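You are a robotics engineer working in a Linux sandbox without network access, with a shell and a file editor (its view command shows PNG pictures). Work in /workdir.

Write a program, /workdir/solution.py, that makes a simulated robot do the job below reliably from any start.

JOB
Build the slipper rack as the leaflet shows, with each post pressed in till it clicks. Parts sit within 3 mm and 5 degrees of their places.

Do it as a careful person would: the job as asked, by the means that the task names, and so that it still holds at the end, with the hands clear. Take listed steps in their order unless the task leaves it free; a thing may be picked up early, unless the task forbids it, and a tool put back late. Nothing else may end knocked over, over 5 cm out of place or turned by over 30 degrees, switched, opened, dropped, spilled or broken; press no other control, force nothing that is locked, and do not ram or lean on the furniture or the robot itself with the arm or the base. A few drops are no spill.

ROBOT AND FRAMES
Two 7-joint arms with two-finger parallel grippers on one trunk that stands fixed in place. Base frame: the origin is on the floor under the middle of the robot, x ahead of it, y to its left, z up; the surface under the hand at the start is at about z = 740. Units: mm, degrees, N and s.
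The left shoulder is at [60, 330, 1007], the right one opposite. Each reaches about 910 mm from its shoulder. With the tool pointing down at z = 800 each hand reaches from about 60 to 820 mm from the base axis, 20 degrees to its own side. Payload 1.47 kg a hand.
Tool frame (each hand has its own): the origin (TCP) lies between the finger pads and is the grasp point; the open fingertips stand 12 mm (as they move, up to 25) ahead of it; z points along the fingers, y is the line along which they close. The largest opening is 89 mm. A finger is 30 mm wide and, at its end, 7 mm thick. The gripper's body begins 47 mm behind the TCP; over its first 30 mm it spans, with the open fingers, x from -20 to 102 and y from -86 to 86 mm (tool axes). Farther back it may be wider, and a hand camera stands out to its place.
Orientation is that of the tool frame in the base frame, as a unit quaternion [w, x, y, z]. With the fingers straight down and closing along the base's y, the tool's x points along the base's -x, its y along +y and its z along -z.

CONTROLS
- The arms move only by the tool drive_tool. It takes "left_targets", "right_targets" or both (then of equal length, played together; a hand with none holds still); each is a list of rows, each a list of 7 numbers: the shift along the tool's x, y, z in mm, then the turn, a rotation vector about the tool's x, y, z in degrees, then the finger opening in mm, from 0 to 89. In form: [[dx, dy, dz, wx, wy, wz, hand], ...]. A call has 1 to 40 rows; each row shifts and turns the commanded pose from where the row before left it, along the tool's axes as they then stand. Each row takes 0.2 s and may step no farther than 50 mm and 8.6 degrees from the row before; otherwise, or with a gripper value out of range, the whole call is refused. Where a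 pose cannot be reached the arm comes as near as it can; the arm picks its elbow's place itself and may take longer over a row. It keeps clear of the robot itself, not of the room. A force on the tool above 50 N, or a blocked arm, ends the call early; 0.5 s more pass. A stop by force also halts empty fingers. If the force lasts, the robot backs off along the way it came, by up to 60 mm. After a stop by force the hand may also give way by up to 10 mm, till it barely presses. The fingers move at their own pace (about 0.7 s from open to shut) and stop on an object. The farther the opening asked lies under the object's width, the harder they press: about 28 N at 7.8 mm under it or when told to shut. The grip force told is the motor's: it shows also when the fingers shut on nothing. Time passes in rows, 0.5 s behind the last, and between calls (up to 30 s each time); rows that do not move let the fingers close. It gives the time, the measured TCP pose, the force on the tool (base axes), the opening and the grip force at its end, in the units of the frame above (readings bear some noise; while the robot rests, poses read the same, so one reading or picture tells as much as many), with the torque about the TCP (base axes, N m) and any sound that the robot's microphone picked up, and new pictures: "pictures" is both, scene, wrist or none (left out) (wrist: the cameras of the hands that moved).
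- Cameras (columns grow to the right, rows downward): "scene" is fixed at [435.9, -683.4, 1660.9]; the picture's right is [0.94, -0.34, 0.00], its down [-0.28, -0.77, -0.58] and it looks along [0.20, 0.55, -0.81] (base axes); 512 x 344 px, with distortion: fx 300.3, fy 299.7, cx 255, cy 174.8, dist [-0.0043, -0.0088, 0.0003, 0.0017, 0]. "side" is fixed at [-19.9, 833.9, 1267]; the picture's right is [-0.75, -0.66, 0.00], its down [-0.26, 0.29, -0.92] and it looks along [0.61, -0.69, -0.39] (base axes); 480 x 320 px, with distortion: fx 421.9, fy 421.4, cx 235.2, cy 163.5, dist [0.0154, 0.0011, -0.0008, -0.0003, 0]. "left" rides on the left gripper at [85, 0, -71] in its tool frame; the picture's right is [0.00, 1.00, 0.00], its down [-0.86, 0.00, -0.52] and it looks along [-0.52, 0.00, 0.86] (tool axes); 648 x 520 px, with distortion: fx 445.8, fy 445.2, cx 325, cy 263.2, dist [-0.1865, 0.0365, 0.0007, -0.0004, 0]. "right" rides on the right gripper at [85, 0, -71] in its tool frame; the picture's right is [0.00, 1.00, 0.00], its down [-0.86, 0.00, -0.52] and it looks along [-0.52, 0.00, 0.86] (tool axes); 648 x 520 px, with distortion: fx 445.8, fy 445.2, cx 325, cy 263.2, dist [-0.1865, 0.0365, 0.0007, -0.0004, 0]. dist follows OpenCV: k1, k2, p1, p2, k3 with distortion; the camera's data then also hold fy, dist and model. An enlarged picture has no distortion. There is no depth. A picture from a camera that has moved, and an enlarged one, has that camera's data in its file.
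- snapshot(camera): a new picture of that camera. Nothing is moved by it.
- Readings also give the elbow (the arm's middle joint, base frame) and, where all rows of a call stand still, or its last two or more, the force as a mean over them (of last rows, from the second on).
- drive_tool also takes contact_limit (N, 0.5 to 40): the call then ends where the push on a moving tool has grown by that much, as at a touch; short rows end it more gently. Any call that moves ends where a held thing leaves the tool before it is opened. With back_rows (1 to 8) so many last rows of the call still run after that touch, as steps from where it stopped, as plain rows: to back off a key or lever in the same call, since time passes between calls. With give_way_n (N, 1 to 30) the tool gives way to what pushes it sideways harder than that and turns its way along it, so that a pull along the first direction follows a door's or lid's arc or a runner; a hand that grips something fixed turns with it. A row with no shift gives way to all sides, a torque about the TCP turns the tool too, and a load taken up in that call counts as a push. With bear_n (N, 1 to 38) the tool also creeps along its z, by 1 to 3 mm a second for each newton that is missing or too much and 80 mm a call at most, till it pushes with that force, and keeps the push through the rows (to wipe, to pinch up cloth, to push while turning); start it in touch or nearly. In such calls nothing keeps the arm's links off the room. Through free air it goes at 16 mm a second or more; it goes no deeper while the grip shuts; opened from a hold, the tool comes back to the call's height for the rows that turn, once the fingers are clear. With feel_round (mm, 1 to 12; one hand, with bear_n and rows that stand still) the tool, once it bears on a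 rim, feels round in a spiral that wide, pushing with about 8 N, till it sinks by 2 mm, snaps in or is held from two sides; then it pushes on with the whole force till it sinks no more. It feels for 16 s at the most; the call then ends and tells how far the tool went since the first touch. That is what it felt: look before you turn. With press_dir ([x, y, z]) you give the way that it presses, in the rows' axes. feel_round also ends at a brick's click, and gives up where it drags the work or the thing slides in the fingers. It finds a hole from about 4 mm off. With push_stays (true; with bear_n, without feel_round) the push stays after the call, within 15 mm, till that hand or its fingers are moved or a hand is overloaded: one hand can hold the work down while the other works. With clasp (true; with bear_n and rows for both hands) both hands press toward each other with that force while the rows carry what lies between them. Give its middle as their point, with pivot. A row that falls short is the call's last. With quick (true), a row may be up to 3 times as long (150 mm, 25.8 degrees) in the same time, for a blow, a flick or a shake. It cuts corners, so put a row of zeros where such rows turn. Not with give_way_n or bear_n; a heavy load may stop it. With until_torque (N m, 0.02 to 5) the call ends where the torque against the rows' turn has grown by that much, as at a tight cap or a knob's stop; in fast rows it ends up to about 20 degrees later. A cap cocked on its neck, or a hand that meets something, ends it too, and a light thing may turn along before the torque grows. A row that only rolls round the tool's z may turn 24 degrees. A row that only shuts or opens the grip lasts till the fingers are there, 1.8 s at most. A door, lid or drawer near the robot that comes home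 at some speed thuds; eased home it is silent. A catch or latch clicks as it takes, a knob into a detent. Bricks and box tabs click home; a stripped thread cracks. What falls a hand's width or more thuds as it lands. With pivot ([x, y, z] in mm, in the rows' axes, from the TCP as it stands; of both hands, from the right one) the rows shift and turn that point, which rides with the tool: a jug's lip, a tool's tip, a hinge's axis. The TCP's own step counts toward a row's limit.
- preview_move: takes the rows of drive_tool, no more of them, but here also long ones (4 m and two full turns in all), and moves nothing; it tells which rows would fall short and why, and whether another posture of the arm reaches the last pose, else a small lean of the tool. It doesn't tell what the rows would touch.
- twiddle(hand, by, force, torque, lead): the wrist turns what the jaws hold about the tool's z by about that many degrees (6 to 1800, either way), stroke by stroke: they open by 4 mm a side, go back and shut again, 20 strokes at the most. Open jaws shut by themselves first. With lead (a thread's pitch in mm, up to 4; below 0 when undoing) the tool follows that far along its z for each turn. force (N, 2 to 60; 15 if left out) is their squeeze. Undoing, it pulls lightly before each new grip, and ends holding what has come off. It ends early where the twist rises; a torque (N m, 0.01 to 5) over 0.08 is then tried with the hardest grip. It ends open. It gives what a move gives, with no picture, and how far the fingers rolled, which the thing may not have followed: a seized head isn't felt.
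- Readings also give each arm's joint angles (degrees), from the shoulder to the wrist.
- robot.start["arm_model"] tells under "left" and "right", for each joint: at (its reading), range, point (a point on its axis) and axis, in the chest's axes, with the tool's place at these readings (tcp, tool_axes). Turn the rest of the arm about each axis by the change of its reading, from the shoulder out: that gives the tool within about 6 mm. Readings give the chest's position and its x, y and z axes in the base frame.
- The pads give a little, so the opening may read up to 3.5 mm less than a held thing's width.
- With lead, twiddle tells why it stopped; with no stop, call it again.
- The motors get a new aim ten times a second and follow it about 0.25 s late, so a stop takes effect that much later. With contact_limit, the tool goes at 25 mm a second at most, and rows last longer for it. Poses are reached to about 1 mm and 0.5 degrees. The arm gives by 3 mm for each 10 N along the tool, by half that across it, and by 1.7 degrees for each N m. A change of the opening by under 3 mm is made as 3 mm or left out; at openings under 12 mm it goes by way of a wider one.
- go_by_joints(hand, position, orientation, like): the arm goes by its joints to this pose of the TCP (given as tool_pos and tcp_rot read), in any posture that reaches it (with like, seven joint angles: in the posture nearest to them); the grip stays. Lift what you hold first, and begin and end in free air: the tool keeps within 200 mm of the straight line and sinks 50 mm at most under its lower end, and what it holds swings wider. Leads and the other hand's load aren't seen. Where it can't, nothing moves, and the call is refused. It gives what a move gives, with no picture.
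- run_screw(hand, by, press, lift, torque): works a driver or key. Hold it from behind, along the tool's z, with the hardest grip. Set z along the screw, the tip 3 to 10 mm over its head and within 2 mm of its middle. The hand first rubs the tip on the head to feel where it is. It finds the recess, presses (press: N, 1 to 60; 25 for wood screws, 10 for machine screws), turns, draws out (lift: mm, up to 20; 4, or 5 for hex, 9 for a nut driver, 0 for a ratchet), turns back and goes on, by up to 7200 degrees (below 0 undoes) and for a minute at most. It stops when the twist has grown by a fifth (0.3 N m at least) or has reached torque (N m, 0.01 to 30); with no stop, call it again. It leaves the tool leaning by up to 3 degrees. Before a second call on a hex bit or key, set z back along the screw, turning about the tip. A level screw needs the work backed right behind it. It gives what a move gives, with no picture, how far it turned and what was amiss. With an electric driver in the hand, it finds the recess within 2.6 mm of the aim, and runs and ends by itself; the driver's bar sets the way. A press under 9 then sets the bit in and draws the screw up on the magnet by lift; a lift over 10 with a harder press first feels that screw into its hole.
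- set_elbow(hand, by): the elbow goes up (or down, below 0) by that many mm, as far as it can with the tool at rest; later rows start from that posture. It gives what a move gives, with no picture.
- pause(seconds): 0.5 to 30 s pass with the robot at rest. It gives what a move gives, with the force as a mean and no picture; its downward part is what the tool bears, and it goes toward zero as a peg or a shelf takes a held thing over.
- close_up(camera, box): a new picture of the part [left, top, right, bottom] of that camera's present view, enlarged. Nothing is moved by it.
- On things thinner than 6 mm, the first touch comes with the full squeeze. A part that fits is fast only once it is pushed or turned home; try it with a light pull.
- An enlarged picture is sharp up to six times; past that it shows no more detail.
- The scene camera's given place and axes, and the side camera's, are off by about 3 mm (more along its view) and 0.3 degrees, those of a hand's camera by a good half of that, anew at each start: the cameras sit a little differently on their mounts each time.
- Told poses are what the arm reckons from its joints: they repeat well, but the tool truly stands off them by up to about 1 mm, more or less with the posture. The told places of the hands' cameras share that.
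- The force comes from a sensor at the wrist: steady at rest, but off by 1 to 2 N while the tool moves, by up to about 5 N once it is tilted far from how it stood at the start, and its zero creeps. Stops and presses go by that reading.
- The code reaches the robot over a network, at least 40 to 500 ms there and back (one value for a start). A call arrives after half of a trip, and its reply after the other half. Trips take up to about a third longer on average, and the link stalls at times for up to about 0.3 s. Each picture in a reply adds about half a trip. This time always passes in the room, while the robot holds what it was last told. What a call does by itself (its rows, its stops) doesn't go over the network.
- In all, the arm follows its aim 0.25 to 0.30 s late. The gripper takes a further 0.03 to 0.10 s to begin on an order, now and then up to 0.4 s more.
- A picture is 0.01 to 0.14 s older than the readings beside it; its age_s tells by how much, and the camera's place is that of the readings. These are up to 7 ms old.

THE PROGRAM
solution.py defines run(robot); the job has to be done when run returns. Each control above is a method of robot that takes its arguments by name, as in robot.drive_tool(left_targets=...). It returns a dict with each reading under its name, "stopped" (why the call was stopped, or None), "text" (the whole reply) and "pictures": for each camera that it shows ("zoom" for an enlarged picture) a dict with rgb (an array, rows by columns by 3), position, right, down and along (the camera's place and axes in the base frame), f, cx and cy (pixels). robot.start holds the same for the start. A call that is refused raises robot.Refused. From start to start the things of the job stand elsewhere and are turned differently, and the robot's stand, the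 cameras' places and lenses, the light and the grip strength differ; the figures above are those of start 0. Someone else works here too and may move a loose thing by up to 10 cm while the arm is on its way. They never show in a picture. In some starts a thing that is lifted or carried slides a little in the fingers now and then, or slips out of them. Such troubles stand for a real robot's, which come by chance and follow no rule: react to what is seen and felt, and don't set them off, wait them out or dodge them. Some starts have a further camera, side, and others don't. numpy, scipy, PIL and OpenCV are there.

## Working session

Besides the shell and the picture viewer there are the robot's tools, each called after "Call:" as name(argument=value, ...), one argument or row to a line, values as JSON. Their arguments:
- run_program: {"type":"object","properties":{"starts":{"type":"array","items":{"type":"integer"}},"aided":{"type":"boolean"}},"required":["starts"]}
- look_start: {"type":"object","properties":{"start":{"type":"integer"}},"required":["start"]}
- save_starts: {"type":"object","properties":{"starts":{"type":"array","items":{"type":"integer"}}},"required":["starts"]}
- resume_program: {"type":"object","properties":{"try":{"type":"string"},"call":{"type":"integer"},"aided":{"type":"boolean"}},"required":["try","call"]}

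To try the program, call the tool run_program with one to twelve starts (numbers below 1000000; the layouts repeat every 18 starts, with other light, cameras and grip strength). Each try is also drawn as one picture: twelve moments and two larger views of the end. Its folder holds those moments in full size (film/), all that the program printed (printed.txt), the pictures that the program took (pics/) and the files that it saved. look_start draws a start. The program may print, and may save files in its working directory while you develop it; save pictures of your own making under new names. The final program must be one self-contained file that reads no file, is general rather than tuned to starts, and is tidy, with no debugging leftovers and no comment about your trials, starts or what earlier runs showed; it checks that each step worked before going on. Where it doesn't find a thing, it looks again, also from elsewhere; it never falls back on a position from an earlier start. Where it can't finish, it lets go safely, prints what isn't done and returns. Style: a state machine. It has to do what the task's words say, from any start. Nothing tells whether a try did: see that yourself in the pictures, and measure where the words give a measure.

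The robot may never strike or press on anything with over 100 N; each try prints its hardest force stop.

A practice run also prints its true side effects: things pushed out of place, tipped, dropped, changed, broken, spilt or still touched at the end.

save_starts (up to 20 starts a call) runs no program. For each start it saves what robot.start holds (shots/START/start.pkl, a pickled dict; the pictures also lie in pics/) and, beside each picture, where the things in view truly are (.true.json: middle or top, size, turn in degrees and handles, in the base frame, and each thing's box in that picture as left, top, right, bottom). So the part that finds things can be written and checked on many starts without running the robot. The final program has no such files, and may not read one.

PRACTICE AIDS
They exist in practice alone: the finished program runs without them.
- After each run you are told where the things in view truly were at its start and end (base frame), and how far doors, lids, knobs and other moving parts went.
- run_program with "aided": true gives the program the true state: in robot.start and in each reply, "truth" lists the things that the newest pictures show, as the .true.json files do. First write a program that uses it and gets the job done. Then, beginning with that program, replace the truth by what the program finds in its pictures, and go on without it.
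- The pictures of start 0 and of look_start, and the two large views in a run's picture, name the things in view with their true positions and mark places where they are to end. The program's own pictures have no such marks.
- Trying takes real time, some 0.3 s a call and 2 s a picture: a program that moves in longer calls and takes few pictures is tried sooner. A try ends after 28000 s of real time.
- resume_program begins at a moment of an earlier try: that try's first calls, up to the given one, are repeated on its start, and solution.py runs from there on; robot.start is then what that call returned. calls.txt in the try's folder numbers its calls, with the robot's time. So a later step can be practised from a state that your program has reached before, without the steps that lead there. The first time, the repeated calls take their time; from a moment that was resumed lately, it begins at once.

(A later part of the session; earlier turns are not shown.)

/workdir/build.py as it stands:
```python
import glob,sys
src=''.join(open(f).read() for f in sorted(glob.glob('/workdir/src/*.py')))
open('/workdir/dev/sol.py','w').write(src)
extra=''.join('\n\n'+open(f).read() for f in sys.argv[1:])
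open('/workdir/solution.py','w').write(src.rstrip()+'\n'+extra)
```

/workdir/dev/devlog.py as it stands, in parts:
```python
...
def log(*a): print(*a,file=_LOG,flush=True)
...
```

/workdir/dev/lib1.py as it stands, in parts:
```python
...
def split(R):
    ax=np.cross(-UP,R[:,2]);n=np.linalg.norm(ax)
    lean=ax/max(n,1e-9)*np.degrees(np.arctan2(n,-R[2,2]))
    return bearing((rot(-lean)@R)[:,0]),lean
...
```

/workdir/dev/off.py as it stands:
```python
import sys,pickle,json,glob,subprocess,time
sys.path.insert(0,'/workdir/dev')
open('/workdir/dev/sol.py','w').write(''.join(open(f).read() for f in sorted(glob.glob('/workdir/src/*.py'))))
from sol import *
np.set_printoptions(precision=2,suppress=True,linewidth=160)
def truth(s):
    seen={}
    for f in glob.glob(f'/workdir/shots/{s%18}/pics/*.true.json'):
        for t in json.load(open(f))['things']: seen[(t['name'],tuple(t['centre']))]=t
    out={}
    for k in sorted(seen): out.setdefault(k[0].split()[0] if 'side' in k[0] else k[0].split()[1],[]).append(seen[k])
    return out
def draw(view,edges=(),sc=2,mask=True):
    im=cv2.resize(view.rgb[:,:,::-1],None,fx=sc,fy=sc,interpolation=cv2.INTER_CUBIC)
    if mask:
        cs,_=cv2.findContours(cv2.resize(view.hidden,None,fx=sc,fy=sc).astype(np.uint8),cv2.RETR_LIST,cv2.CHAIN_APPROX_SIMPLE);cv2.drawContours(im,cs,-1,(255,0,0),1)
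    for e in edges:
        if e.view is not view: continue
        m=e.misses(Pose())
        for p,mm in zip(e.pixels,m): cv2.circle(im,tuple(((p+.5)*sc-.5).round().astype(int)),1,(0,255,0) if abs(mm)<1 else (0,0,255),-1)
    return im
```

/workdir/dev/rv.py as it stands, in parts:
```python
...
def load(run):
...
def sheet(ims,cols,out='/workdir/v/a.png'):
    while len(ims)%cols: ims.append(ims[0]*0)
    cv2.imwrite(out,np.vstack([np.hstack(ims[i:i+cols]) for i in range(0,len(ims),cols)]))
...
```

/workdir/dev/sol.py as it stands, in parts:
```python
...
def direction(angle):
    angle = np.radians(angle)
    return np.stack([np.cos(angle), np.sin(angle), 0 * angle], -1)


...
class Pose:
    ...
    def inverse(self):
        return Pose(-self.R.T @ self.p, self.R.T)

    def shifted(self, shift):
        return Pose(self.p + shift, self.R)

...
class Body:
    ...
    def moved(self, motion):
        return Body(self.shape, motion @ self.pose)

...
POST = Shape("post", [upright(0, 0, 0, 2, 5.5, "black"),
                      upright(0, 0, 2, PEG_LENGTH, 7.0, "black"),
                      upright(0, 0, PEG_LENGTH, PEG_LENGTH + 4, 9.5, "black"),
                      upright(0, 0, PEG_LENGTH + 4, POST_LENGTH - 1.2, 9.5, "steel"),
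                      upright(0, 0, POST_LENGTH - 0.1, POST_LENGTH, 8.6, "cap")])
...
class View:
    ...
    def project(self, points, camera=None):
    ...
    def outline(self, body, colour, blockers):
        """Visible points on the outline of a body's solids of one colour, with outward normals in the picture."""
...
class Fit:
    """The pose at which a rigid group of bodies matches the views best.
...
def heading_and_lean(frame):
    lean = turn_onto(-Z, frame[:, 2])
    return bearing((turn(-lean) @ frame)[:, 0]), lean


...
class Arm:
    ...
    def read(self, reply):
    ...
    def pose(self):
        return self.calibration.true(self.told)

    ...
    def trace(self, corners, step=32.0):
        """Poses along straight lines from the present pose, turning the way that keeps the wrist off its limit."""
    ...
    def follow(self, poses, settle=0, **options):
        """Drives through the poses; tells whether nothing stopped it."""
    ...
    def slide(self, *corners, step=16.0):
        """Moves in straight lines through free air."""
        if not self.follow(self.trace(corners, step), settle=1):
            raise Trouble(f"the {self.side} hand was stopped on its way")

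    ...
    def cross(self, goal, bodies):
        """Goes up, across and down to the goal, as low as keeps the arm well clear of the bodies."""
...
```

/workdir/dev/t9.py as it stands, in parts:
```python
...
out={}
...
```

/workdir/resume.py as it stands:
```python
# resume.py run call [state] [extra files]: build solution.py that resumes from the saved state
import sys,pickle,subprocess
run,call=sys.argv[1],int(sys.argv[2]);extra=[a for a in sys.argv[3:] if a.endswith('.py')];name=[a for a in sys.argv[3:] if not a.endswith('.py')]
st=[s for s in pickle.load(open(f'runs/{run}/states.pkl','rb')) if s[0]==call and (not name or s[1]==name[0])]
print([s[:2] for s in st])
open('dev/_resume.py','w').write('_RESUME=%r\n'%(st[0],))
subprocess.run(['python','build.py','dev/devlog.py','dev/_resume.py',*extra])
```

View /workdir/v/a.png

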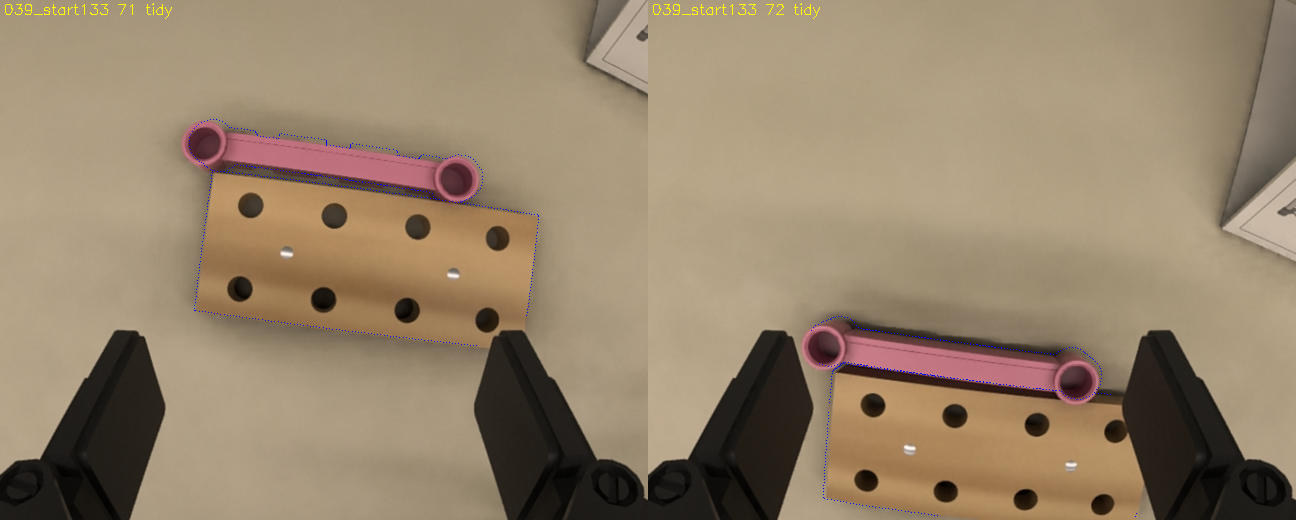

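```bash
cd /workdir; grep -v '#' runs/039_start126/log.txt | grep -v "fit v\[.*, .*\]" | grep -A12 "recover.*not where" | grep "^>\|presence\|stray" | cut -c1-170; echo ...;  grep -v '#' runs/039_start126/log.txt | grep -B4 -A10 "recover.*not clear" | cut -c1-150 | grep -v "pink pink\|teal teal"; echo == 132; grep -v '#' runs/039_start132/log.txt | grep -v "fit v\[.*, .*\]" | sed -n '/> calibrate/,/> choose/p' | grep "^>\|presence\|stray\|cal\|base" | head -30 | cut -c1-150
```

```text
> recover t 64.9 call 21 the teal is not where it was
> withdraw t 64.9 call 21
> survey t 67.0 call 22
   presence p1.00 p1.00 p0.95 p1.00 p1.00 p1.00 p1.00 p1.00 r1.00 r1.00 r1.00 r1.00 r1.00 r1.00
> tidy t 104.8 call 37
   stray teal mid [541.2 290.7 754.2] axis [  0.2 -10.   -0. ] roll 0 notch 0.23
...
   stray teal mid [541.2 290.7 754.2] axis [  0.2 -10.   -0. ] roll 0 notch 0.23
   fit v[13, 14] post black+steel [-3.5  0.4 -4.9  0.   1.2  0.7  0.3] share 0.27 n 51 [889.8 -31.5 744.6] h93.7 l1.2
   fit v[13, 14] post black+steel [-8.8  0.4 -4.7  0.   0.2  0.9  0.1] share 0.25 n 57 [890.1 -36.8 744.8] h93.9 l0.2
> recover t 133.1 call 46 it is not clear how the post lies
> withdraw t 133.1 call 46
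> survey t 136.6 call 47
   fit v[16] base black [ 0.9  0.9  0.   0.   0.  -0.5  0.2] share 0.92 n 224 [ 619.  -156.8  740. ] h173.5 l0.0
   fit v[19] holder wood [ 1.4 -2.4  0.   0.   0.   0.2 -0.6] share 0.76 n 117 [746.4 247.4 740. ] h90.2 l0.0
   fit v[15] rods steel [ 0.9  2.3  0.   0.   0.   0.1 -0.3] share 0.82 n 486 [ 624.9 -393.7  740. ] h0.1 l0.0
   presence p1.00 p1.00 p1.00 p1.00 p1.00 p1.00 p1.00 p1.00 r1.00 r1.00 r1.00 r1.00 r1.00 r1.00
== 132
> calibrate t 132.7 call 48
   cal [ 83.7   0.  -72.9] [-0.6  0.1 -0.3] [ 0.3 -3.2  0. ] share 0.15
> recover t 159.7 call 58 the base is not where it was
> withdraw t 159.7 call 58
> survey t 159.7 call 58
   fit v[17] base black [ 1.4 -0.1  0.   0.   0.  -0.3 -0.1] share 0.92 n 160 [512.1 -18.6 740. ] h89.7 l0.0
   presence p0.00 p0.00 p0.00 p0.00 p0.11 p0.05 p0.11 p0.08 r1.00 r1.00 r1.00 r1.00 r1.00 r1.00
> recover t 198.8 call 74 a teal is not to be seen
> withdraw t 198.8 call 74
> survey t 198.8 call 74
   fit v[21] base black [-0.4  0.2  0.   0.   0.  -0.1  0.1] share 0.99 n 207 [511.8 -18.4 740. ] h89.9 l0.0
   presence p1.00 p1.00 p1.00 p1.00 p1.00 p1.00 p1.00 p1.00 r1.00 r1.00 r1.00 r0.99 r0.99 r1.00
> tidy t 242.2 call 89
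   stray teal mid [459.3 382.3 757. ] axis [ 1.1 -9.9  0. ] roll 0 notch 0.28
   stray teal mid [408.5 316.8 756.9] axis [ 0.2 10.   0. ] roll 0 notch 0.31
   stray pink mid [579.  356.6 754.7] axis [4.3 9.  0. ] roll 0 notch 0.34
   stray pink mid [513.4 478.5 754.7] axis [ 3.2 -9.5  0. ] roll 0 notch 0.39
> arrange t 288.6 call 105
> locate t 288.6 call 105 base [511.8 -18.4 740. ] -> [468.  10. 740.]
   fit v[33] base black [-2.2  2.   0.   0.   0.  -0.  -0. ] share 0.94 n 185 [509.9 -20.6 740. ] h89.8 l0.0
> grasp t 301.2 call 108
> set_down t 311.3 call 112
> arrange t 327.6 call 119
> calibrate t 327.6 call 119
   cal [ 83.7  -0.2 -71.3] [-1.3 -0.   0.2] [-0.7  0.3  0. ] share 0.94
   cal [ 83.6  -0.9 -70.3] [-1.4 -1.4  0.4] [-0.6 -0.3  0. ] share 0.95
> survey t 402.9 call 144
   fit v[47] base black [-1.5  2.   0.   0.   0.   0.2  0.1] share 0.98 n 219 [468.   12.5 740. ] h90.2 l0.0
   presence p1.00 p1.00 p1.00 p1.00 p1.00 p1.00 p1.00 p1.00 r1.00 r1.00 r1.00 r1.00 r0.99 r0.99
> arrange t 439.3 call 158
```

```bash
cd /workdir; n=$(grep -n "recover.*does not go in" runs/039_start132/log.txt | cut -d: -f1); head -$n runs/039_start132/log.txt | tac | sed '/> locate/q' | tac | sed 's/ J .*\(\[.*\)/ \1/; s/ J [-0-9 ]*$//' | cut -c1-140 | head -42; echo ...; tail -n +$n runs/039_start132/log.txt | grep -v "fit v" | sed 's/ J .*\(\[.*\)/ \1/; s/ J [-0-9 ]*$//' | cut -c1-120 | sed '/> survey/q'
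```

```text
> locate t 905.4 call 364 post [670.5 269.7 743. ] -> [-150.  -75.  126.]
    #365 l n18 [659.1 271.2 897.1] h-0.2 l10.1 F [0.  0.1 0.3] w 32.1
    #366 l n2 [659.4 268.6 896.2] h0.4 l10.1 F [-0.1 -0.1  0.4] w 32.1
    #367 l n2 [659.4 268.5 896.3] h0.4 l10.1 F [-0.1  0.1  0.1] w 32.1
   fit v[78] holder wood+cap [-0.1 -0.6  0.   0.   0.   0.1 -0.2] share 0.70 n 384 [671.  269.7 743. ] h90.1 l0.0
> grasp t 912.6 call 367
    #368 l n4 [660.1 271.1 891.4] h-0.1 l10.2 F [ 0.  -0.1  0. ] w 32.1
    #369 l n2 [661.2 269.2 891.9] h0.4 l10.0 F [-0.1  0.1  0.3] w 32.1
    #370 l n13 [669.9 269.3 841.7] h-0.2 l9.8 F [ 0.  -0.2  0.2] w 32.1
    #371 l n1 [669.8 269.3 841.8] h-0.2 l9.8 F [-0.1 -0.2  0.4] w 18.8
    #372 l n6 [669.5 269.6 881.8] h-0.2 l9.8 F [ 0.  -0.1 -0.3] w 18.8
> align t 922.3 call 372
    #373 l n22 [ 521.2 -162.2  999.8] h-39.8 l10.1 F [ 0.1 -0.3  0.1] w 18.8
    #374 l n2 [ 521.5 -162.1  997.9] h-39.8 l10.1 F [ 0.  -0.2  0.1] w 18.8
    #375 l n2 [ 521.5 -162.1  998. ] h-39.8 l10.1 F [ 0.1 -0.2  0.2] w 18.8
   fit v[79] post cap+black [-2.3 -0.3 -0.7  0.1 -0.5  0.  -0.7] share 0.66 n 38 [ 519.8 -160.8  997.7] h-39.8 l9.6
   fit v[79] base black+teal+pink+cap [-0.4  0.4  0.   0.   0.   0.  -0.1] share 0.81 n 208 [ 543.4 -137.4  866. ] h90.2 l0.0
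> insert t 930.0 call 375
    #376 l n5 [ 543.4 -137.5  993.5] h-39.9 l10.3 F [-0.1 -0.2  0.1] w 18.8
    #377 l n3 [ 544.  -138.5  988.1] h-39.8 l10.7 F [-0.1 -0.2  0.1] w 18.8
    #378 l n14 [ 544.3 -138.2  981.8] h-39.3 l10.6 F [ 0.  -0.3  0.8] w 18.8 ['stopped in row 8 (left hand): the force on']
    #379 l n4 [ 544.3 -139.   981.4] h-39.3 l10.5 F [-1.1  1.   8.9] w 18.8
    #380 l n3 [ 543.5 -137.8  979.9] h-39.3 l10.2 F [-0.1 -0.2  0.1] w 18.8
    #381 l n2 [ 544.6 -138.   994.3] h-39.8 l10.4 F [-0.2 -0.3  0.1] w 18.8
> align t 940.1 call 381
    #382 l n5 [ 521.8 -164.7  997.5] h-39.9 l10.8 F [-0.2 -0.3  0.1] w 18.8
    #383 l n2 [ 521.8 -164.7  997.4] h-39.9 l10.8 F [-0.1 -0.4  0.1] w 18.8
   fit v[80] post cap+black [-0.8 -0.   0.6  0.1  0.   0.  -0.3] share 0.50 n 29 [ 521.4 -164.6  996.1] h-39.8 l10.8
   fit v[80] post cap+black [-0.2 -0.  -8.3  0.1  0.3  0.   0.1] share 0.53 n 31 [ 520.5 -163.9 1004.9] h-39.8 l11.1
   fit v[80] post cap+black [ 0.  -0.5 -3.3  0.1 -2.4  0.   0.1] share 0.18 n 11 [ 521.8 -164.3 1000.1] h-39.8 l8.4
   fit v[80] base black+teal+pink+cap [-0.  -0.1  0.   0.   0.   0.  -0.2] share 0.81 n 191 [ 543.5 -137.5  866. ] h90.2 l0.0
> insert t 943.1 call 383
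    #384 l n5 [ 545.4 -139.4  996.3] h-39.9 l10.1 F [-0.2 -0.4  0.1] w 18.8
    #385 l n4 [ 545.8 -139.3  990. ] h-39.9 l10.1 F [-0.1 -0.3  0.1] w 18.8
    #386 l n14 [ 544.8 -139.7  981.5] h-39.4 l10.3 F [ 0.  -0.2  1. ] w 18.8 ['stopped in row 8 (left hand): the force on']
    #387 l n4 [ 544.8 -139.7  981.5] h-39.4 l10.7 F [-1.1  0.9  8.6] w 18.8
    #388 l n3 [ 544.9 -139.6  981.5] h-39.4 l10.4 F [ 0.4 -0.5  2.6] w 18.8
    #389 l n2 [ 545.5 -138.8  995.1] h-39.9 l10.3 F [ 0.1 -0.2 -0.1] w 18.8
> align t 953.8 call 389
    #390 l n5 [ 523.1 -165.6  998.7] h-39.8 l10.1 F [-0.2  0.3 -0.1] w 18.8
    #391 l n2 [ 523.3 -165.6  999.5] h-39.9 l10.1 F [-0.1 -0.4  0.1] w 18.8
   fit v[81] post cap+black [-0.  -0.   0.  -0.  -0.1 -0.   0.1] share 0.56 n 33 [ 523.3 -166.3  998.7] h-39.8 l9.9
...
> recover t 980.8 call 405 the post does not go in
> withdraw t 980.8 call 405
    #406 l n5 [ 545.  -139.2 1055.3] h-39.8 l10.1 F [-0.1 -0.3  0. ] w 18.8
> put_back t 982.6 call 406
> set_down t 982.6 call 406
    #407 l n21 [675.4 268.6 898.2] h-0.2 l10.5 F [ 0.1 -0.1  0. ] w 18.8
    #408 l n2 [674.  269.3 898.6] h0.2 l10.0 F [ 0.2 -0.1 -0.1] w 18.8
    #409 l n12 [674.7 268.9 858.7] h0.2 l10.5 F [0.  0.1 0.3] w 18.8 ['stopped in row 12 (left hand): the force o']
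> recover t 992.3 call 409 something is under the post
> withdraw t 992.3 call 409
    #410 l n5 [674.2 269.  917.9] h0.2 l10.5 F [ 0.1 -0.1  0. ] w 18.8
> put_back t 994.1 call 410
> set_down t 994.1 call 410
    #411 l n4 [673.3 269.  898.9] h-0.2 l10.3 F [ 0.2 -0.1  0. ] w 18.8
    #412 l n12 [674.  269.1 858.5] h0.2 l10.5 F [0.  0.1 0.7] w 18.8 ['stopped in row 12 (left hand): the force o']
> recover t 999.1 call 412 something is under the post
> withdraw t 999.1 call 412
    #413 l n5 [673.2 269.5 918.4] h0.2 l10.0 F [0.  0.1 0. ] w 18.8
> put_back t 1000.9 call 413
> set_down t 1000.9 call 413
    #414 l n15 [613.1 527.2 882.6] h75.1 l25.1 F [ 0.1 -0.9  0.4] w 18.8
    #415 l n2 [611.2 526.3 884.8] h74.6 l24.5 F [ 0.3 -0.9  0.3] w 18.8
    #416 l n12 [611.9 527.  837. ] h75.0 l24.5 F [ 0.2 -0.6  0.4] w 18.8
    #417 l n8 [611.8 527.4 827.4] h75.0 l25.1 F [-0.2 -1.   2.4] w 18.8
    #418 l n1 [612.  527.4 826.2] h75.0 l25.1 F [ 0.3 -0.8  0.7] w 31.6
    #419 l n4 [612.1 527.2 871.8] h75.0 l25.1 F [ 0.3 -1.   0.5] w 31.6
> survey t 1014.5 call 419
```

```bash
cd /workdir; python dev/rv.py 2 1.0 039_start132:79,80; grep -h "fit v.* post cap+black" runs/03[589]_start1*/log.txt | python -c "
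import sys,re,numpy as np
a=np.array([[float(x) for x in re.search(r'black \[(.*?)\]',l).group(1).split()]+[float(re.search(r'share (\S+)',l).group(1)),float(re.search(r' n (\d+)',l).group(1))] for l in sys.stdin])
np.set_printoptions(precision=2,suppress=True,linewidth=150);print(len(a));print(np.percentile(a,[1,5,50,95,99],axis=0));print(a[(np.abs(a[:,0])>1.2)|(np.abs(a[:,2])>2.5)])"
```

```text
316
[[-1.79 -0.5  -8.27 -0.3  -2.88  0.   -0.9   0.13  9.  ]
 [-1.32 -0.5  -2.2  -0.3  -0.6   0.   -0.8   0.35 20.75]
 [-0.4   0.   -1.    0.    0.1  -0.   -0.4   0.7  41.  ]
 [ 0.3   0.4   0.93  0.2   0.43  0.    0.2   0.9  53.  ]
 [ 1.2   0.7   2.61  0.3   3.09  0.    0.89  0.93 54.  ]]
[[-1.3  -0.4  -1.   -0.1  -0.5  -0.   -0.6   0.39 22.  ]
 [-1.3  -0.5  -0.1   0.1  -0.1   0.   -0.8   0.68 40.  ]
 [-1.4   0.2  -0.7   0.2  -0.4   0.   -0.4   0.55 32.  ]
 [-1.4   0.4  -1.1   0.1  -0.1   0.   -0.4   0.76 45.  ]
 [-1.3   0.4  -1.4   0.3   0.1  -0.   -0.6   0.8  47.  ]
 [-1.5  -0.1  -0.   -0.1  -0.2  -0.   -0.8   0.67 39.  ]
 [-0.8   0.    7.   -0.1   0.3   0.   -0.6   0.93 53.  ]
 [-1.1  -0.1  -2.8  -0.2   0.2   0.   -0.8   0.8  49.  ]
 [-1.7  -0.2  -2.2   0.1  -0.5   0.   -0.4   0.68 38.  ]
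 [-1.6  -0.2  -1.6   0.1  -0.4   0.   -0.6   0.61 35.  ]
 [-1.9  -0.3   3.    0.   -0.3  -0.   -0.7   0.72 43.  ]
 [-0.3  -0.1  -8.1   0.1   0.1   0.    0.1   0.74 45.  ]
 [-1.6   0.3  -1.2  -0.2  -0.1  -0.   -0.6   0.83 48.  ]
 [-1.3   0.   -1.3  -0.1  -0.5  -0.   -0.4   0.46 24.  ]
 [-1.5   0.3  -1.8  -0.3  -0.2  -0.   -0.5   0.91 53.  ]
 [-0.8   0.3   2.7   0.   -0.5   0.   -0.2   0.41 25.  ]
 [-1.4   0.4  -0.5   0.3  -0.1   0.   -0.6   0.6  33.  ]
 [-1.5  -0.1  -0.1   0.2   0.2   0.   -0.8   0.6  34.  ]
 [-1.8   0.4  -1.4   0.2  -0.7   0.   -0.4   0.38 22.  ]
 [-1.3  -0.1  -1.3   0.   -0.6   0.   -0.1   0.44 24.  ]
 [ 0.5   0.2  -5.7  -0.1   0.3  -0.   -0.3   0.64 34.  ]
 [-1.3  -0.1  -0.7   0.1  -0.4   0.   -0.4   0.59 34.  ]
 [-1.4   0.2  -1.2   0.1  -0.    0.   -0.7   0.82 47.  ]
 [-1.8   0.   -0.5   0.1  -0.1   0.   -0.8   0.81 46.  ]
 [ 1.3   0.8  -0.9  -0.1   0.9  -0.    0.5   0.22 14.  ]
 [ 2.1   0.7  -1.5  -0.4   0.4  -0.    1.    0.4  22.  ]
 [-1.5  -0.1  -1.9   0.1  -0.1   0.   -0.7   0.73 43.  ]
 [-0.   -0.   -2.8  -0.1   0.    0.   -0.3   0.31 19.  ]
 [-1.3  -0.5   0.1  -0.   -0.   -0.   -0.7   0.64 34.  ]
 [-2.3  -0.3  -0.7   0.1  -0.5   0.   -0.7   0.66 38.  ]
 [-0.2  -0.   -8.3   0.1   0.3   0.    0.1   0.53 31.  ]
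 [ 0.   -0.5  -3.3   0.1  -2.4   0.    0.1   0.18 11.  ]
 [ 1.7   0.1  -9.9  -0.2   3.3  -0.    1.2   0.52 29.  ]
 [ 1.2   0.3  -9.6  -0.4   2.9  -0.    0.9   0.48 27.  ]
 [-0.9  -0.6   3.5   0.1  -0.5   0.   -0.2   0.35 21.  ]
 [-1.6  -0.3  -1.1  -0.3  -0.2  -0.   -0.6   0.88 53.  ]
 [-0.4  -0.2  -3.5   0.1  -0.2   0.   -0.2   0.32 18.  ]
 [ 0.1   0.1  -8.4  -0.    0.1  -0.    0.1   0.6  38.  ]
 [ 0.    0.2  -5.1  -0.   -2.5  -0.    0.5   0.36 24.  ]
 [-1.3  -0.   -1.7   0.1   0.2   0.   -0.7   0.52 28.  ]]
```

View /workdir/v/a.png

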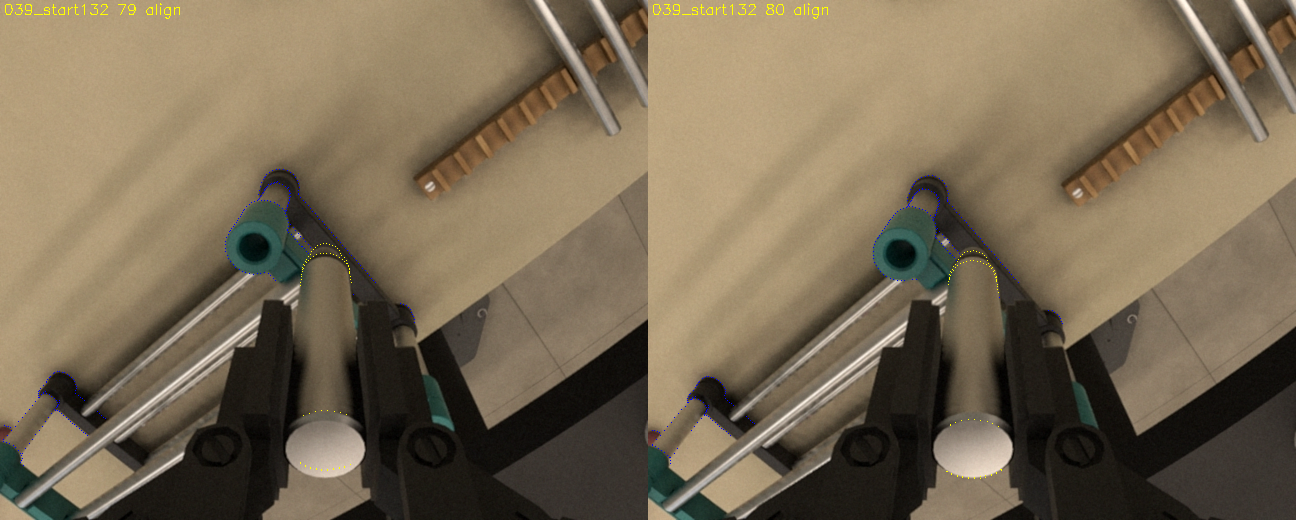

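```bash
cd /workdir; python - <<'E'
import glob,re
for f in sorted(glob.glob('runs/03[589]_start1*/log.txt')):
    L=[l.split() for l in open(f) if l.startswith('>')]
    shape=None;out=[]
    for a,b in zip(L,L[1:]):
        if a[1]=='locate': shape=a[6]
        if a[1]=='insert' and b[1]!='press': out.append((shape,b[1],b[5]))
        if a[1]=='press' and b[1] in('press','grasp'): out.append((shape,'press>'+b[1],b[5]))
    if out: print(f,out)
E
cat dev/t12.py; cat dev/off.py
```

```text
runs/035_start106/log.txt [('post', 'align', '378')]
runs/038_start115/log.txt [('post', 'align', '310'), ('post', 'align', '320'), ('post', 'align', '328')]
runs/038_start120/log.txt [('post', 'align', '369')]
runs/039_start132/log.txt [('post', 'align', '381'), ('post', 'align', '389'), ('post', 'align', '397'), ('post', 'recover', '405')]
runs/039_start133/log.txt [('post', 'align', '344')]
from rv import *
import collections
cnt=collections.Counter()
for run in sys.argv[1:]:
    for i,v in enumerate(load(run)):
        if v.state=='align' and v.held and v.held.shape is POST:
            out=[]
            for slide in (0,7,14,21):
                held=Body(POST,v.held.pose.shifted(-slide*Z))
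                f=Fit([v],[held],['cap','black'],v.tool,(0.8,0.5,4,0.15,0.3,0.1),reach=30)
                out.append((round(v.held.pose.p[2]-(f.motion@held.pose).p[2],1),round(f.share,2),f.matched,f.good(0.4,20)))
            first=next((k for k,o in enumerate(out) if o[3]),None);cnt[first]+=1
            false=[o for o in out[1:] if o[3] and out[0][3] and abs(o[0]-out[0][0])>3]
            cnt['false']+=bool(false)
            if first!=0 or false: print(run,i,[(float(o[0]),o[1],o[2]) for o in out])
print(cnt)
import sys,pickle,json,glob,subprocess,time
sys.path.insert(0,'/workdir/dev')
open('/workdir/dev/sol.py','w').write(''.join(open(f).read() for f in sorted(glob.glob('/workdir/src/*.py'))))
from sol import *
np.set_printoptions(precision=2,suppress=True,linewidth=160)
def truth(s):
    seen={}
    for f in glob.glob(f'/workdir/shots/{s%18}/pics/*.true.json'):
        for t in json.load(open(f))['things']: seen[(t['name'],tuple(t['centre']))]=t
    out={}
    for k in sorted(seen): out.setdefault(k[0].split()[0] if 'side' in k[0] else k[0].split()[1],[]).append(seen[k])
    return out
def draw(view,edges=(),sc=2,mask=True):
    im=cv2.resize(view.rgb[:,:,::-1],None,fx=sc,fy=sc,interpolation=cv2.INTER_CUBIC)
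    if mask:
        cs,_=cv2.findContours(cv2.resize(view.hidden,None,fx=sc,fy=sc).astype(np.uint8),cv2.RETR_LIST,cv2.CHAIN_APPROX_SIMPLE);cv2.drawContours(im,cs,-1,(255,0,0),1)
    for e in edges:
        if e.view is not view: continue
        m=e.misses(Pose())
        for p,mm in zip(e.pixels,m): cv2.circle(im,tuple(((p+.5)*sc-.5).round().astype(int)),1,(0,255,0) if abs(mm)<1 else (0,0,255),-1)
    return im
```

```bash
cd /workdir; cat dev/rv.py | head -30; python - <<'E'
import pickle
for r,cs in (('035_start106',378),('038_start115',310),('038_start120',369),('039_start133',344)):
    L=open(f'runs/{r}/log.txt').read().split('\n')
    i=next(k for k,l in enumerate(L) if l.startswith('> align') and l.endswith(f'call {cs}'))
    print(r)
    n=0
    for l in L[i-11:i+45]:
        if l.startswith('> press'): break
        if 'post cap' in l: print(l[:92])
        elif l.startswith('    #') and (' n4 ' in l and 'F [' in l and float(l.split('F [')[1].split(']')[0].split()[2])>4): print(l[:72])
E
```

```text
from off import *
SH={s.name:s for s in(BASE,POST,ROD,TEAL,PINK,HOLDER,CRADLE)}
def load(run):
    out=[];usual={}
    for d in pickle.load(open(f'/workdir/runs/{run}/views.pkl','rb')):
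        if d.get('usual') is not None: usual[d['side']]=d['usual']
        c=Calibration();c.mount=Pose(d['cal'][0],d['cal'][1]);c.tilt=d['cal'][2]
        v=View(d['pic'],c,d['opening'],usual.get(d['side']));usual.setdefault(d['side'],d.get('usual') if d.get('usual') is not None else v.table_colour);v.state=d['state'];v.side=d['side'];v.truth=d.get('truth');v.cal=c
        v.bodies=[Body(SH[n],Pose(p,R)) for n,p,R,_,_ in d['bodies']]
        v.rack=[b for b,x in zip(v.bodies,d['bodies']) if x[3]];v.part=next((b for b,x in zip(v.bodies,d['bodies']) if x[4]),None)
        v.held=d['held'] and Body(SH[d['held'][0]],v.tool@Pose(*d['held'][1:]));out.append(v)
    return out
def overlay(v,sc=1):
    im=draw(v,(),sc,False).copy();bs=[b for b in v.bodies if not(v.held and b is v.part)]+([v.held] if v.held else [])
    for b in bs:
        for c in b.shape.colours-{None}:
            for p in v.outline(b,c,bs)[1]: im[tuple(((p[::-1]+.5)*sc-.5).round().astype(int))]=(0,255,255) if b is v.held or b is v.part else (255,0,0)
    return im
def sheet(ims,cols,out='/workdir/v/a.png'):
    while len(ims)%cols: ims.append(ims[0]*0)
    cv2.imwrite(out,np.vstack([np.hstack(ims[i:i+cols]) for i in range(0,len(ims),cols)]))
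if __name__=='__main__':
    # rv.py cols scale run:idx ...
    ims=[];cache={}
    for a in sys.argv[3:]:
        r,ix=a.split(':')
        if r not in cache: cache[r]=load(r)
        for i in ix.split(','):
            v=cache[r][int(i)];im=overlay(v,float(sys.argv[2]));cv2.putText(im,f'{r} {i} {v.state}',(3,14),0,.5,(0,255,255),1);ims.append(im)
    sheet(ims,int(sys.argv[1]))
035_start106
   fit v[73] post cap+black [-1.9 -0.3  3.   0.  -0.3 -0.  -0.7] share 0.72 n 43 [ 415.2 -15
    #376 l n4 [ 442.8 -141.   985.1] h-49.6 l10.7 F [-1.   2.4  8.6] w 1
   fit v[74] post cap+black [-0.9 -0.   0.8  0.1 -0.1  0.  -0.3] share 0.73 n 45 [ 416.1 -16
   fit v[74] post cap+black [-0.3 -0.1 -8.1  0.1  0.1  0.   0.1] share 0.74 n 45 [ 415.4 -16
   fit v[74] post cap+black [ 0.1 -0.6 -1.6  0.1 -2.9  0.   0.2] share 0.25 n 16 [ 416.9 -16
    #385 l n4 [ 442.5 -142.5  969.3] h-49.7 l10.1 F [-2.1  2.5  8. ] w 1
038_start115
   fit v[51] post cap+black [-1.  -0.3 -0.6 -0.1 -0.2 -0.  -0.5] share 0.51 n 30 [570.6 -93.
    #308 l n4 [593.  -69.7 981.7] h-39.7 l0.5 F [-0.5  0.8  7.7] w 18.9 
   fit v[52] post cap+black [-0.3 -0.1  0.2 -0.   0.1 -0.  -0.3] share 0.49 n 28 [569.9 -94.
   fit v[52] post cap+black [ 0.3  0.1  1.5  0.  -3.1 -0.   0. ] share 0.36 n 22 [570.2 -95.
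   fit v[52] post cap+black [ 0.2  0.4 -0.2 -0.1  3.1  0.   0.2] share 0.13 n 8 [569.9 -95.5
    #318 l n4 [592.3 -69.2 981.9] h-39.6 l0.7 F [-1.4  1.5  8.4] w 18.9 
   fit v[53] post cap+black [-0.1 -0.2  0.1  0.1  0.   0.  -0.2] share 0.63 n 36 [570.8 -96.
   fit v[53] post cap+black [ 0.3 -0.3  1.   0.  -3.1  0.   0.2] share 0.41 n 24 [571.3 -96.
   fit v[53] post cap+black [ 0.1  0.8 -0.5 -0.1  3.   0.   0.1] share 0.13 n 9 [570.4 -97. 
    #326 l n4 [593.2 -69.9 981.7] h-39.6 l0.3 F [-1.5  1.3  8.4] w 18.9 
   fit v[54] post cap+black [-0.1  0.1  0.1  0.  -0.  -0.  -0.2] share 0.56 n 32 [571.  -95.
   fit v[54] post cap+black [ 0.4 -0.1  1.6 -0.  -3.2 -0.   0.2] share 0.41 n 24 [571.5 -95.
   fit v[54] post cap+black [ 0.3  0.3  1.2 -0.   4.   0.   0.2] share 0.07 n 5 [571.2 -96.2
038_start120
   fit v[68] post cap+black [-1.3 -0.1 -0.7  0.1 -0.4  0.  -0.4] share 0.59 n 34 [523.4 -22.
    #367 l n4 [545.2   3.5 982. ] h-35.0 l0.8 F [-1.1  2.   9.6] w 18.9 
   fit v[69] post cap+black [-0.3 -0.1  0.3  0.1 -0.1  0.  -0.2] share 0.64 n 37 [524.1 -23.
   fit v[69] post cap+black [ 0.3  0.3  1.5 -0.   4.2 -0.   0.2] share 0.14 n 8 [524.5 -24.6
   fit v[69] post cap+black [ 0.2  0.7  2.1 -0.1  1.6 -0.   0. ] share 0.13 n 9 [524.1 -24.9
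039_start133
   fit v[57] post cap+black [-0.8 -0.2  0.5  0.2 -0.4  0.  -0.3] share 0.62 n 38 [597.1 272.
    #342 l n4 [593.8 237.5 982.7] h-10.4 l10.8 F [-1.9  0.4  9.2] w 18.8
   fit v[58] post cap+black [ 0.2  0.   0.1 -0.  -0.5 -0.   0. ] share 0.60 n 37 [598.7 271.
   fit v[58] post cap+black [ 0.1  0.1 -8.4 -0.   0.1 -0.   0.1] share 0.60 n 38 [ 597.1  27
   fit v[58] post cap+black [ 0.   0.2 -5.1 -0.  -2.5 -0.   0.5] share 0.36 n 24 [ 597.6  27
    #351 l n4 [592.9 238.  968.2] h-10.0 l10.3 F [-3.6  0.6  8.3] w 18.8
```

```bash
cd /workdir; cat > dev/x4.py <<'E'
def experiment(b):
    move,arm=b.move,b.move.arm
    seat=b.base.pose@move.goal;hand=seat@arm.held.pose.inverse();depth=17
    fx=direction(heading_and_lean(hand.R)[0]);fy=np.cross(Z,fx)
    for dx,dy in [(0,0),(-1,0),(-2,0),(-3,0),(-4,0),(-5,0),(-6,0),(-7,0),(-3,1.5),(-3,-1.5),(-3,3),(-3,-3),(1,0),(2,0)]:
        h=hand.shifted(dx*fx+dy*fy)
        arm.slide(h.shifted((depth+12)*Z));arm.slide(h.shifted((depth+6)*Z),step=3.0)
        arm.follow(arm.trace([h.shifted((depth+4)*Z),h.shifted(9*Z)],2.0),contact_limit=3)
        e=(arm.pose@arm.held.pose).p-seat.p
        print('aim',dx,dy,'peg %.1f %.1f %.1f'%(e@fx,e@fy,e[2]),'F %.1f %.1f %.1f'%(arm.force@fx,arm.force@fy,arm.force[2]),bool(arm.stopped))
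        arm.slide(arm.pose.shifted(16*Z))
E
python resume.py 039_start132 375 insert dev/x4.py
```

```text
[(375, 'insert')]
```

Call:
resume_program(
  try="039_start132",
  call=375,
)

```text
start 132: the program ran to its end; ended at 1014 s after 56 calls; force stops 0; side effects: slipper middle post is still touched; picture: runs/040_start132/film.png
truly, at the start (base frame, mm): rack base middle [580.0, -3.0, 753.0], turned -90.0 degrees; teal side piece middle [405.0, 317.0, 761.0], turned 179.0 degrees; teal side piece middle [458.0, 382.0, 761.0], turned 6.0 degrees; shelf rod middle [575.0, -246.0, 762.0], turned 90.0 degrees; shelf rod middle [575.0, -284.0, 762.0], turned 90.0 degrees; shelf rod middle [575.0, -326.0, 762.0], turned 90.0 degrees; pink side piece middle [576.0, 357.0, 754.0], turned 154.0 degrees; pink side piece middle [432.0, 70.0, 754.0], turned -172.0 degrees; shelf rod middle [575.0, -366.0, 762.0], turned 90.0 degrees; shelf rod middle [575.0, -404.0, 762.0], turned 90.0 degrees; shelf rod middle [575.0, -444.0, 762.0], turned 90.0 degrees; rack post middle [670.0, 370.0, 799.0], turned -90.0 degrees; rack post middle [670.0, 320.0, 799.0], turned -90.0 degrees; rack post middle [670.0, 270.0, 799.0], turned -90.0 degrees; rack post middle [670.0, 220.0, 799.0], turned -90.0 degrees; rack post middle [720.0, 370.0, 799.0], turned -90.0 degrees
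truly, at the end (base frame, mm): rack base middle [468.0, 13.0, 753.0], turned -90.0 degrees; teal side piece middle [468.0, -137.0, 862.0], turned 90.0 degrees; teal side piece middle [468.0, 163.0, 862.0], turned -90.0 degrees; shelf rod middle [509.0, 13.0, 865.0], turned 180.0 degrees; shelf rod middle [467.0, 13.0, 865.0], turned 180.0 degrees; shelf rod middle [425.0, 13.0, 865.0], turned 180.0 degrees; pink side piece middle [576.0, 357.0, 754.0], turned 154.0 degrees; pink side piece middle [512.0, 479.0, 754.0], turned 19.0 degrees; shelf rod middle [575.0, -366.0, 762.0], turned 90.0 degrees; shelf rod middle [575.0, -404.0, 762.0], turned 90.0 degrees; shelf rod middle [575.0, -444.0, 762.0], turned 90.0 degrees; rack post middle [393.0, -137.0, 805.0], turned 170.0 degrees; rack post middle [542.0, 163.0, 805.0], turned -69.0 degrees; rack post middle [547.0, -141.0, 955.0], turned -130.0 degrees; rack post middle [543.0, -137.0, 805.0], turned -90.0 degrees; rack post middle [720.0, 370.0, 799.0], turned -90.0 degrees
aim 0 0 peg -0.4 -0.3 15.7 F -0.3 -0.3 0.5 True
aim -1 0 peg -1.7 -0.1 8.1 F -0.2 0.2 0.2 False
aim -2 0 peg -2.1 0.2 8.8 F -0.0 -0.1 0.4 False
aim -3 0 peg -2.9 0.5 8.7 F 0.3 -0.1 0.2 False
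aim -4 0 peg -3.0 0.1 9.1 F 1.3 0.5 0.2 False
aim -5 0 peg -4.1 0.2 9.4 F 2.0 0.5 1.2 False
aim -6 0 peg -5.2 -0.1 8.9 F 1.7 1.0 0.6 False
aim -7 0 peg -6.3 0.7 9.5 F 1.5 -0.3 0.8 False
aim -3 1.5 peg -2.4 0.9 16.9 F 0.2 -0.4 0.8 True
aim -3 -1.5 peg -3.6 -1.2 16.7 F -0.1 0.0 0.5 True
aim -3 3 peg -2.8 3.3 17.0 F 0.1 -0.2 0.8 True
aim -3 -3 peg -3.2 -3.3 17.1 F 0.3 -0.2 0.5 True
aim 1 0 peg 1.9 0.8 17.1 F 0.2 -0.4 0.9 True
aim 2 0 peg 2.6 0.1 17.2 F 0.1 -0.2 1.0 True
```

```bash
cd /workdir; cat > dev/t13.py <<'E'
from rv import *
ims=[]
for run,i in (('039_start132',79),('038_start115',51),('038_start120',68),('039_start124',None)):
    V=load(run)
    if i is None: i=next(k for k,v in enumerate(V) if v.state=='align' and v.held.shape is POST)
    v=V[i];f=Fit([v],[v.held],['cap','black'],v.tool,(0.8,0.5,4,0.15,0.3,0.1),reach=30)
    sc=5;im=cv2.resize(v.rgb[:,:,::-1],None,fx=sc,fy=sc,interpolation=cv2.INTER_CUBIC);im=(255*(im/255.)**0.6).astype(np.uint8)
    h=v.held.moved(f.motion)
    for c in('cap','black'):
        for p in v.outline(h,c,[h])[1]: cv2.circle(im,tuple(((p+.5)*sc-.5).round().astype(int)),1,(0,255,255),-1)
    for e in f.edges:
        for p in e.pixels: cv2.circle(im,tuple(((p+.5)*sc-.5).round().astype(int)),2,(0,0,255),-1)
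    c=v.project(h.pose@np.array([0,0,17.])).astype(int);d=v.project(h.pose@np.array([0,0,112.])).astype(int)
    a=im[(c[1]-22)*sc:(c[1]+34)*sc,(c[0]-40)*sc:(c[0]+40)*sc];b=cv2.resize(im[(d[1]-45)*sc:(d[1]+45)*sc,(d[0]-50)*sc:(d[0]+50)*sc],(400,360))
    ims.append(np.vstack([a,b]));print(run,i,f.change)
sheet(ims,4)
E
python dev/t13.py
```

```text
039_start132 79 [-2.33 -0.32 -0.68  0.08 -0.48  0.01 -0.74]
038_start115 51 [-1.01 -0.25 -0.59 -0.1  -0.21 -0.   -0.46]
038_start120 68 [-1.28 -0.06 -0.75  0.14 -0.36  0.   -0.42]
039_start124 24 [-0.07  0.27  0.76 -0.03 -0.04 -0.   -0.18]
```

View /workdir/v/a.png

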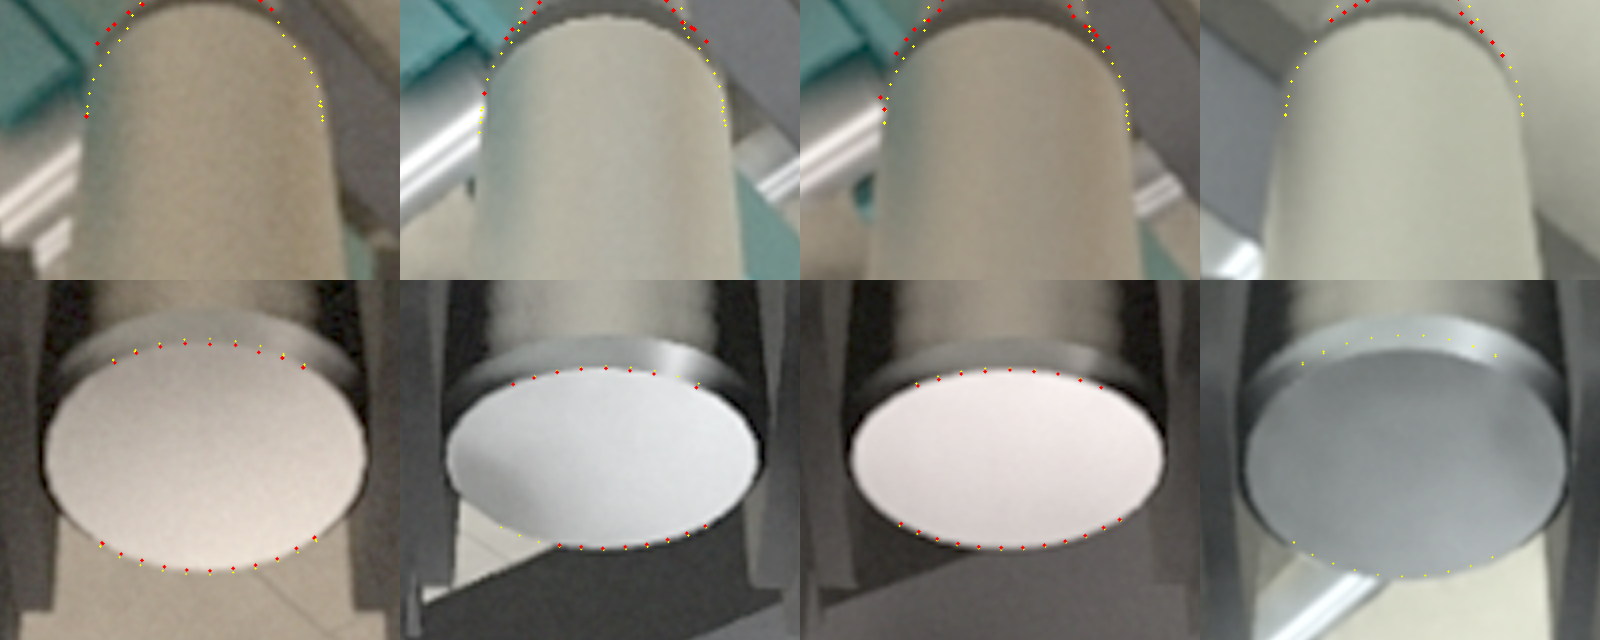

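```bash
cd /workdir; sed -i 's/a=im\[(c\[1\]-22)\*sc:(c\[1\]+34)\*sc/a=im[(c[1]-48)*sc:(c[1]+8)*sc/; s/ims.append(np.vstack(\[a,b\]))/ims.append(a)/' dev/t13.py; python dev/t13.py >/dev/null
```

```text
(no output)
```

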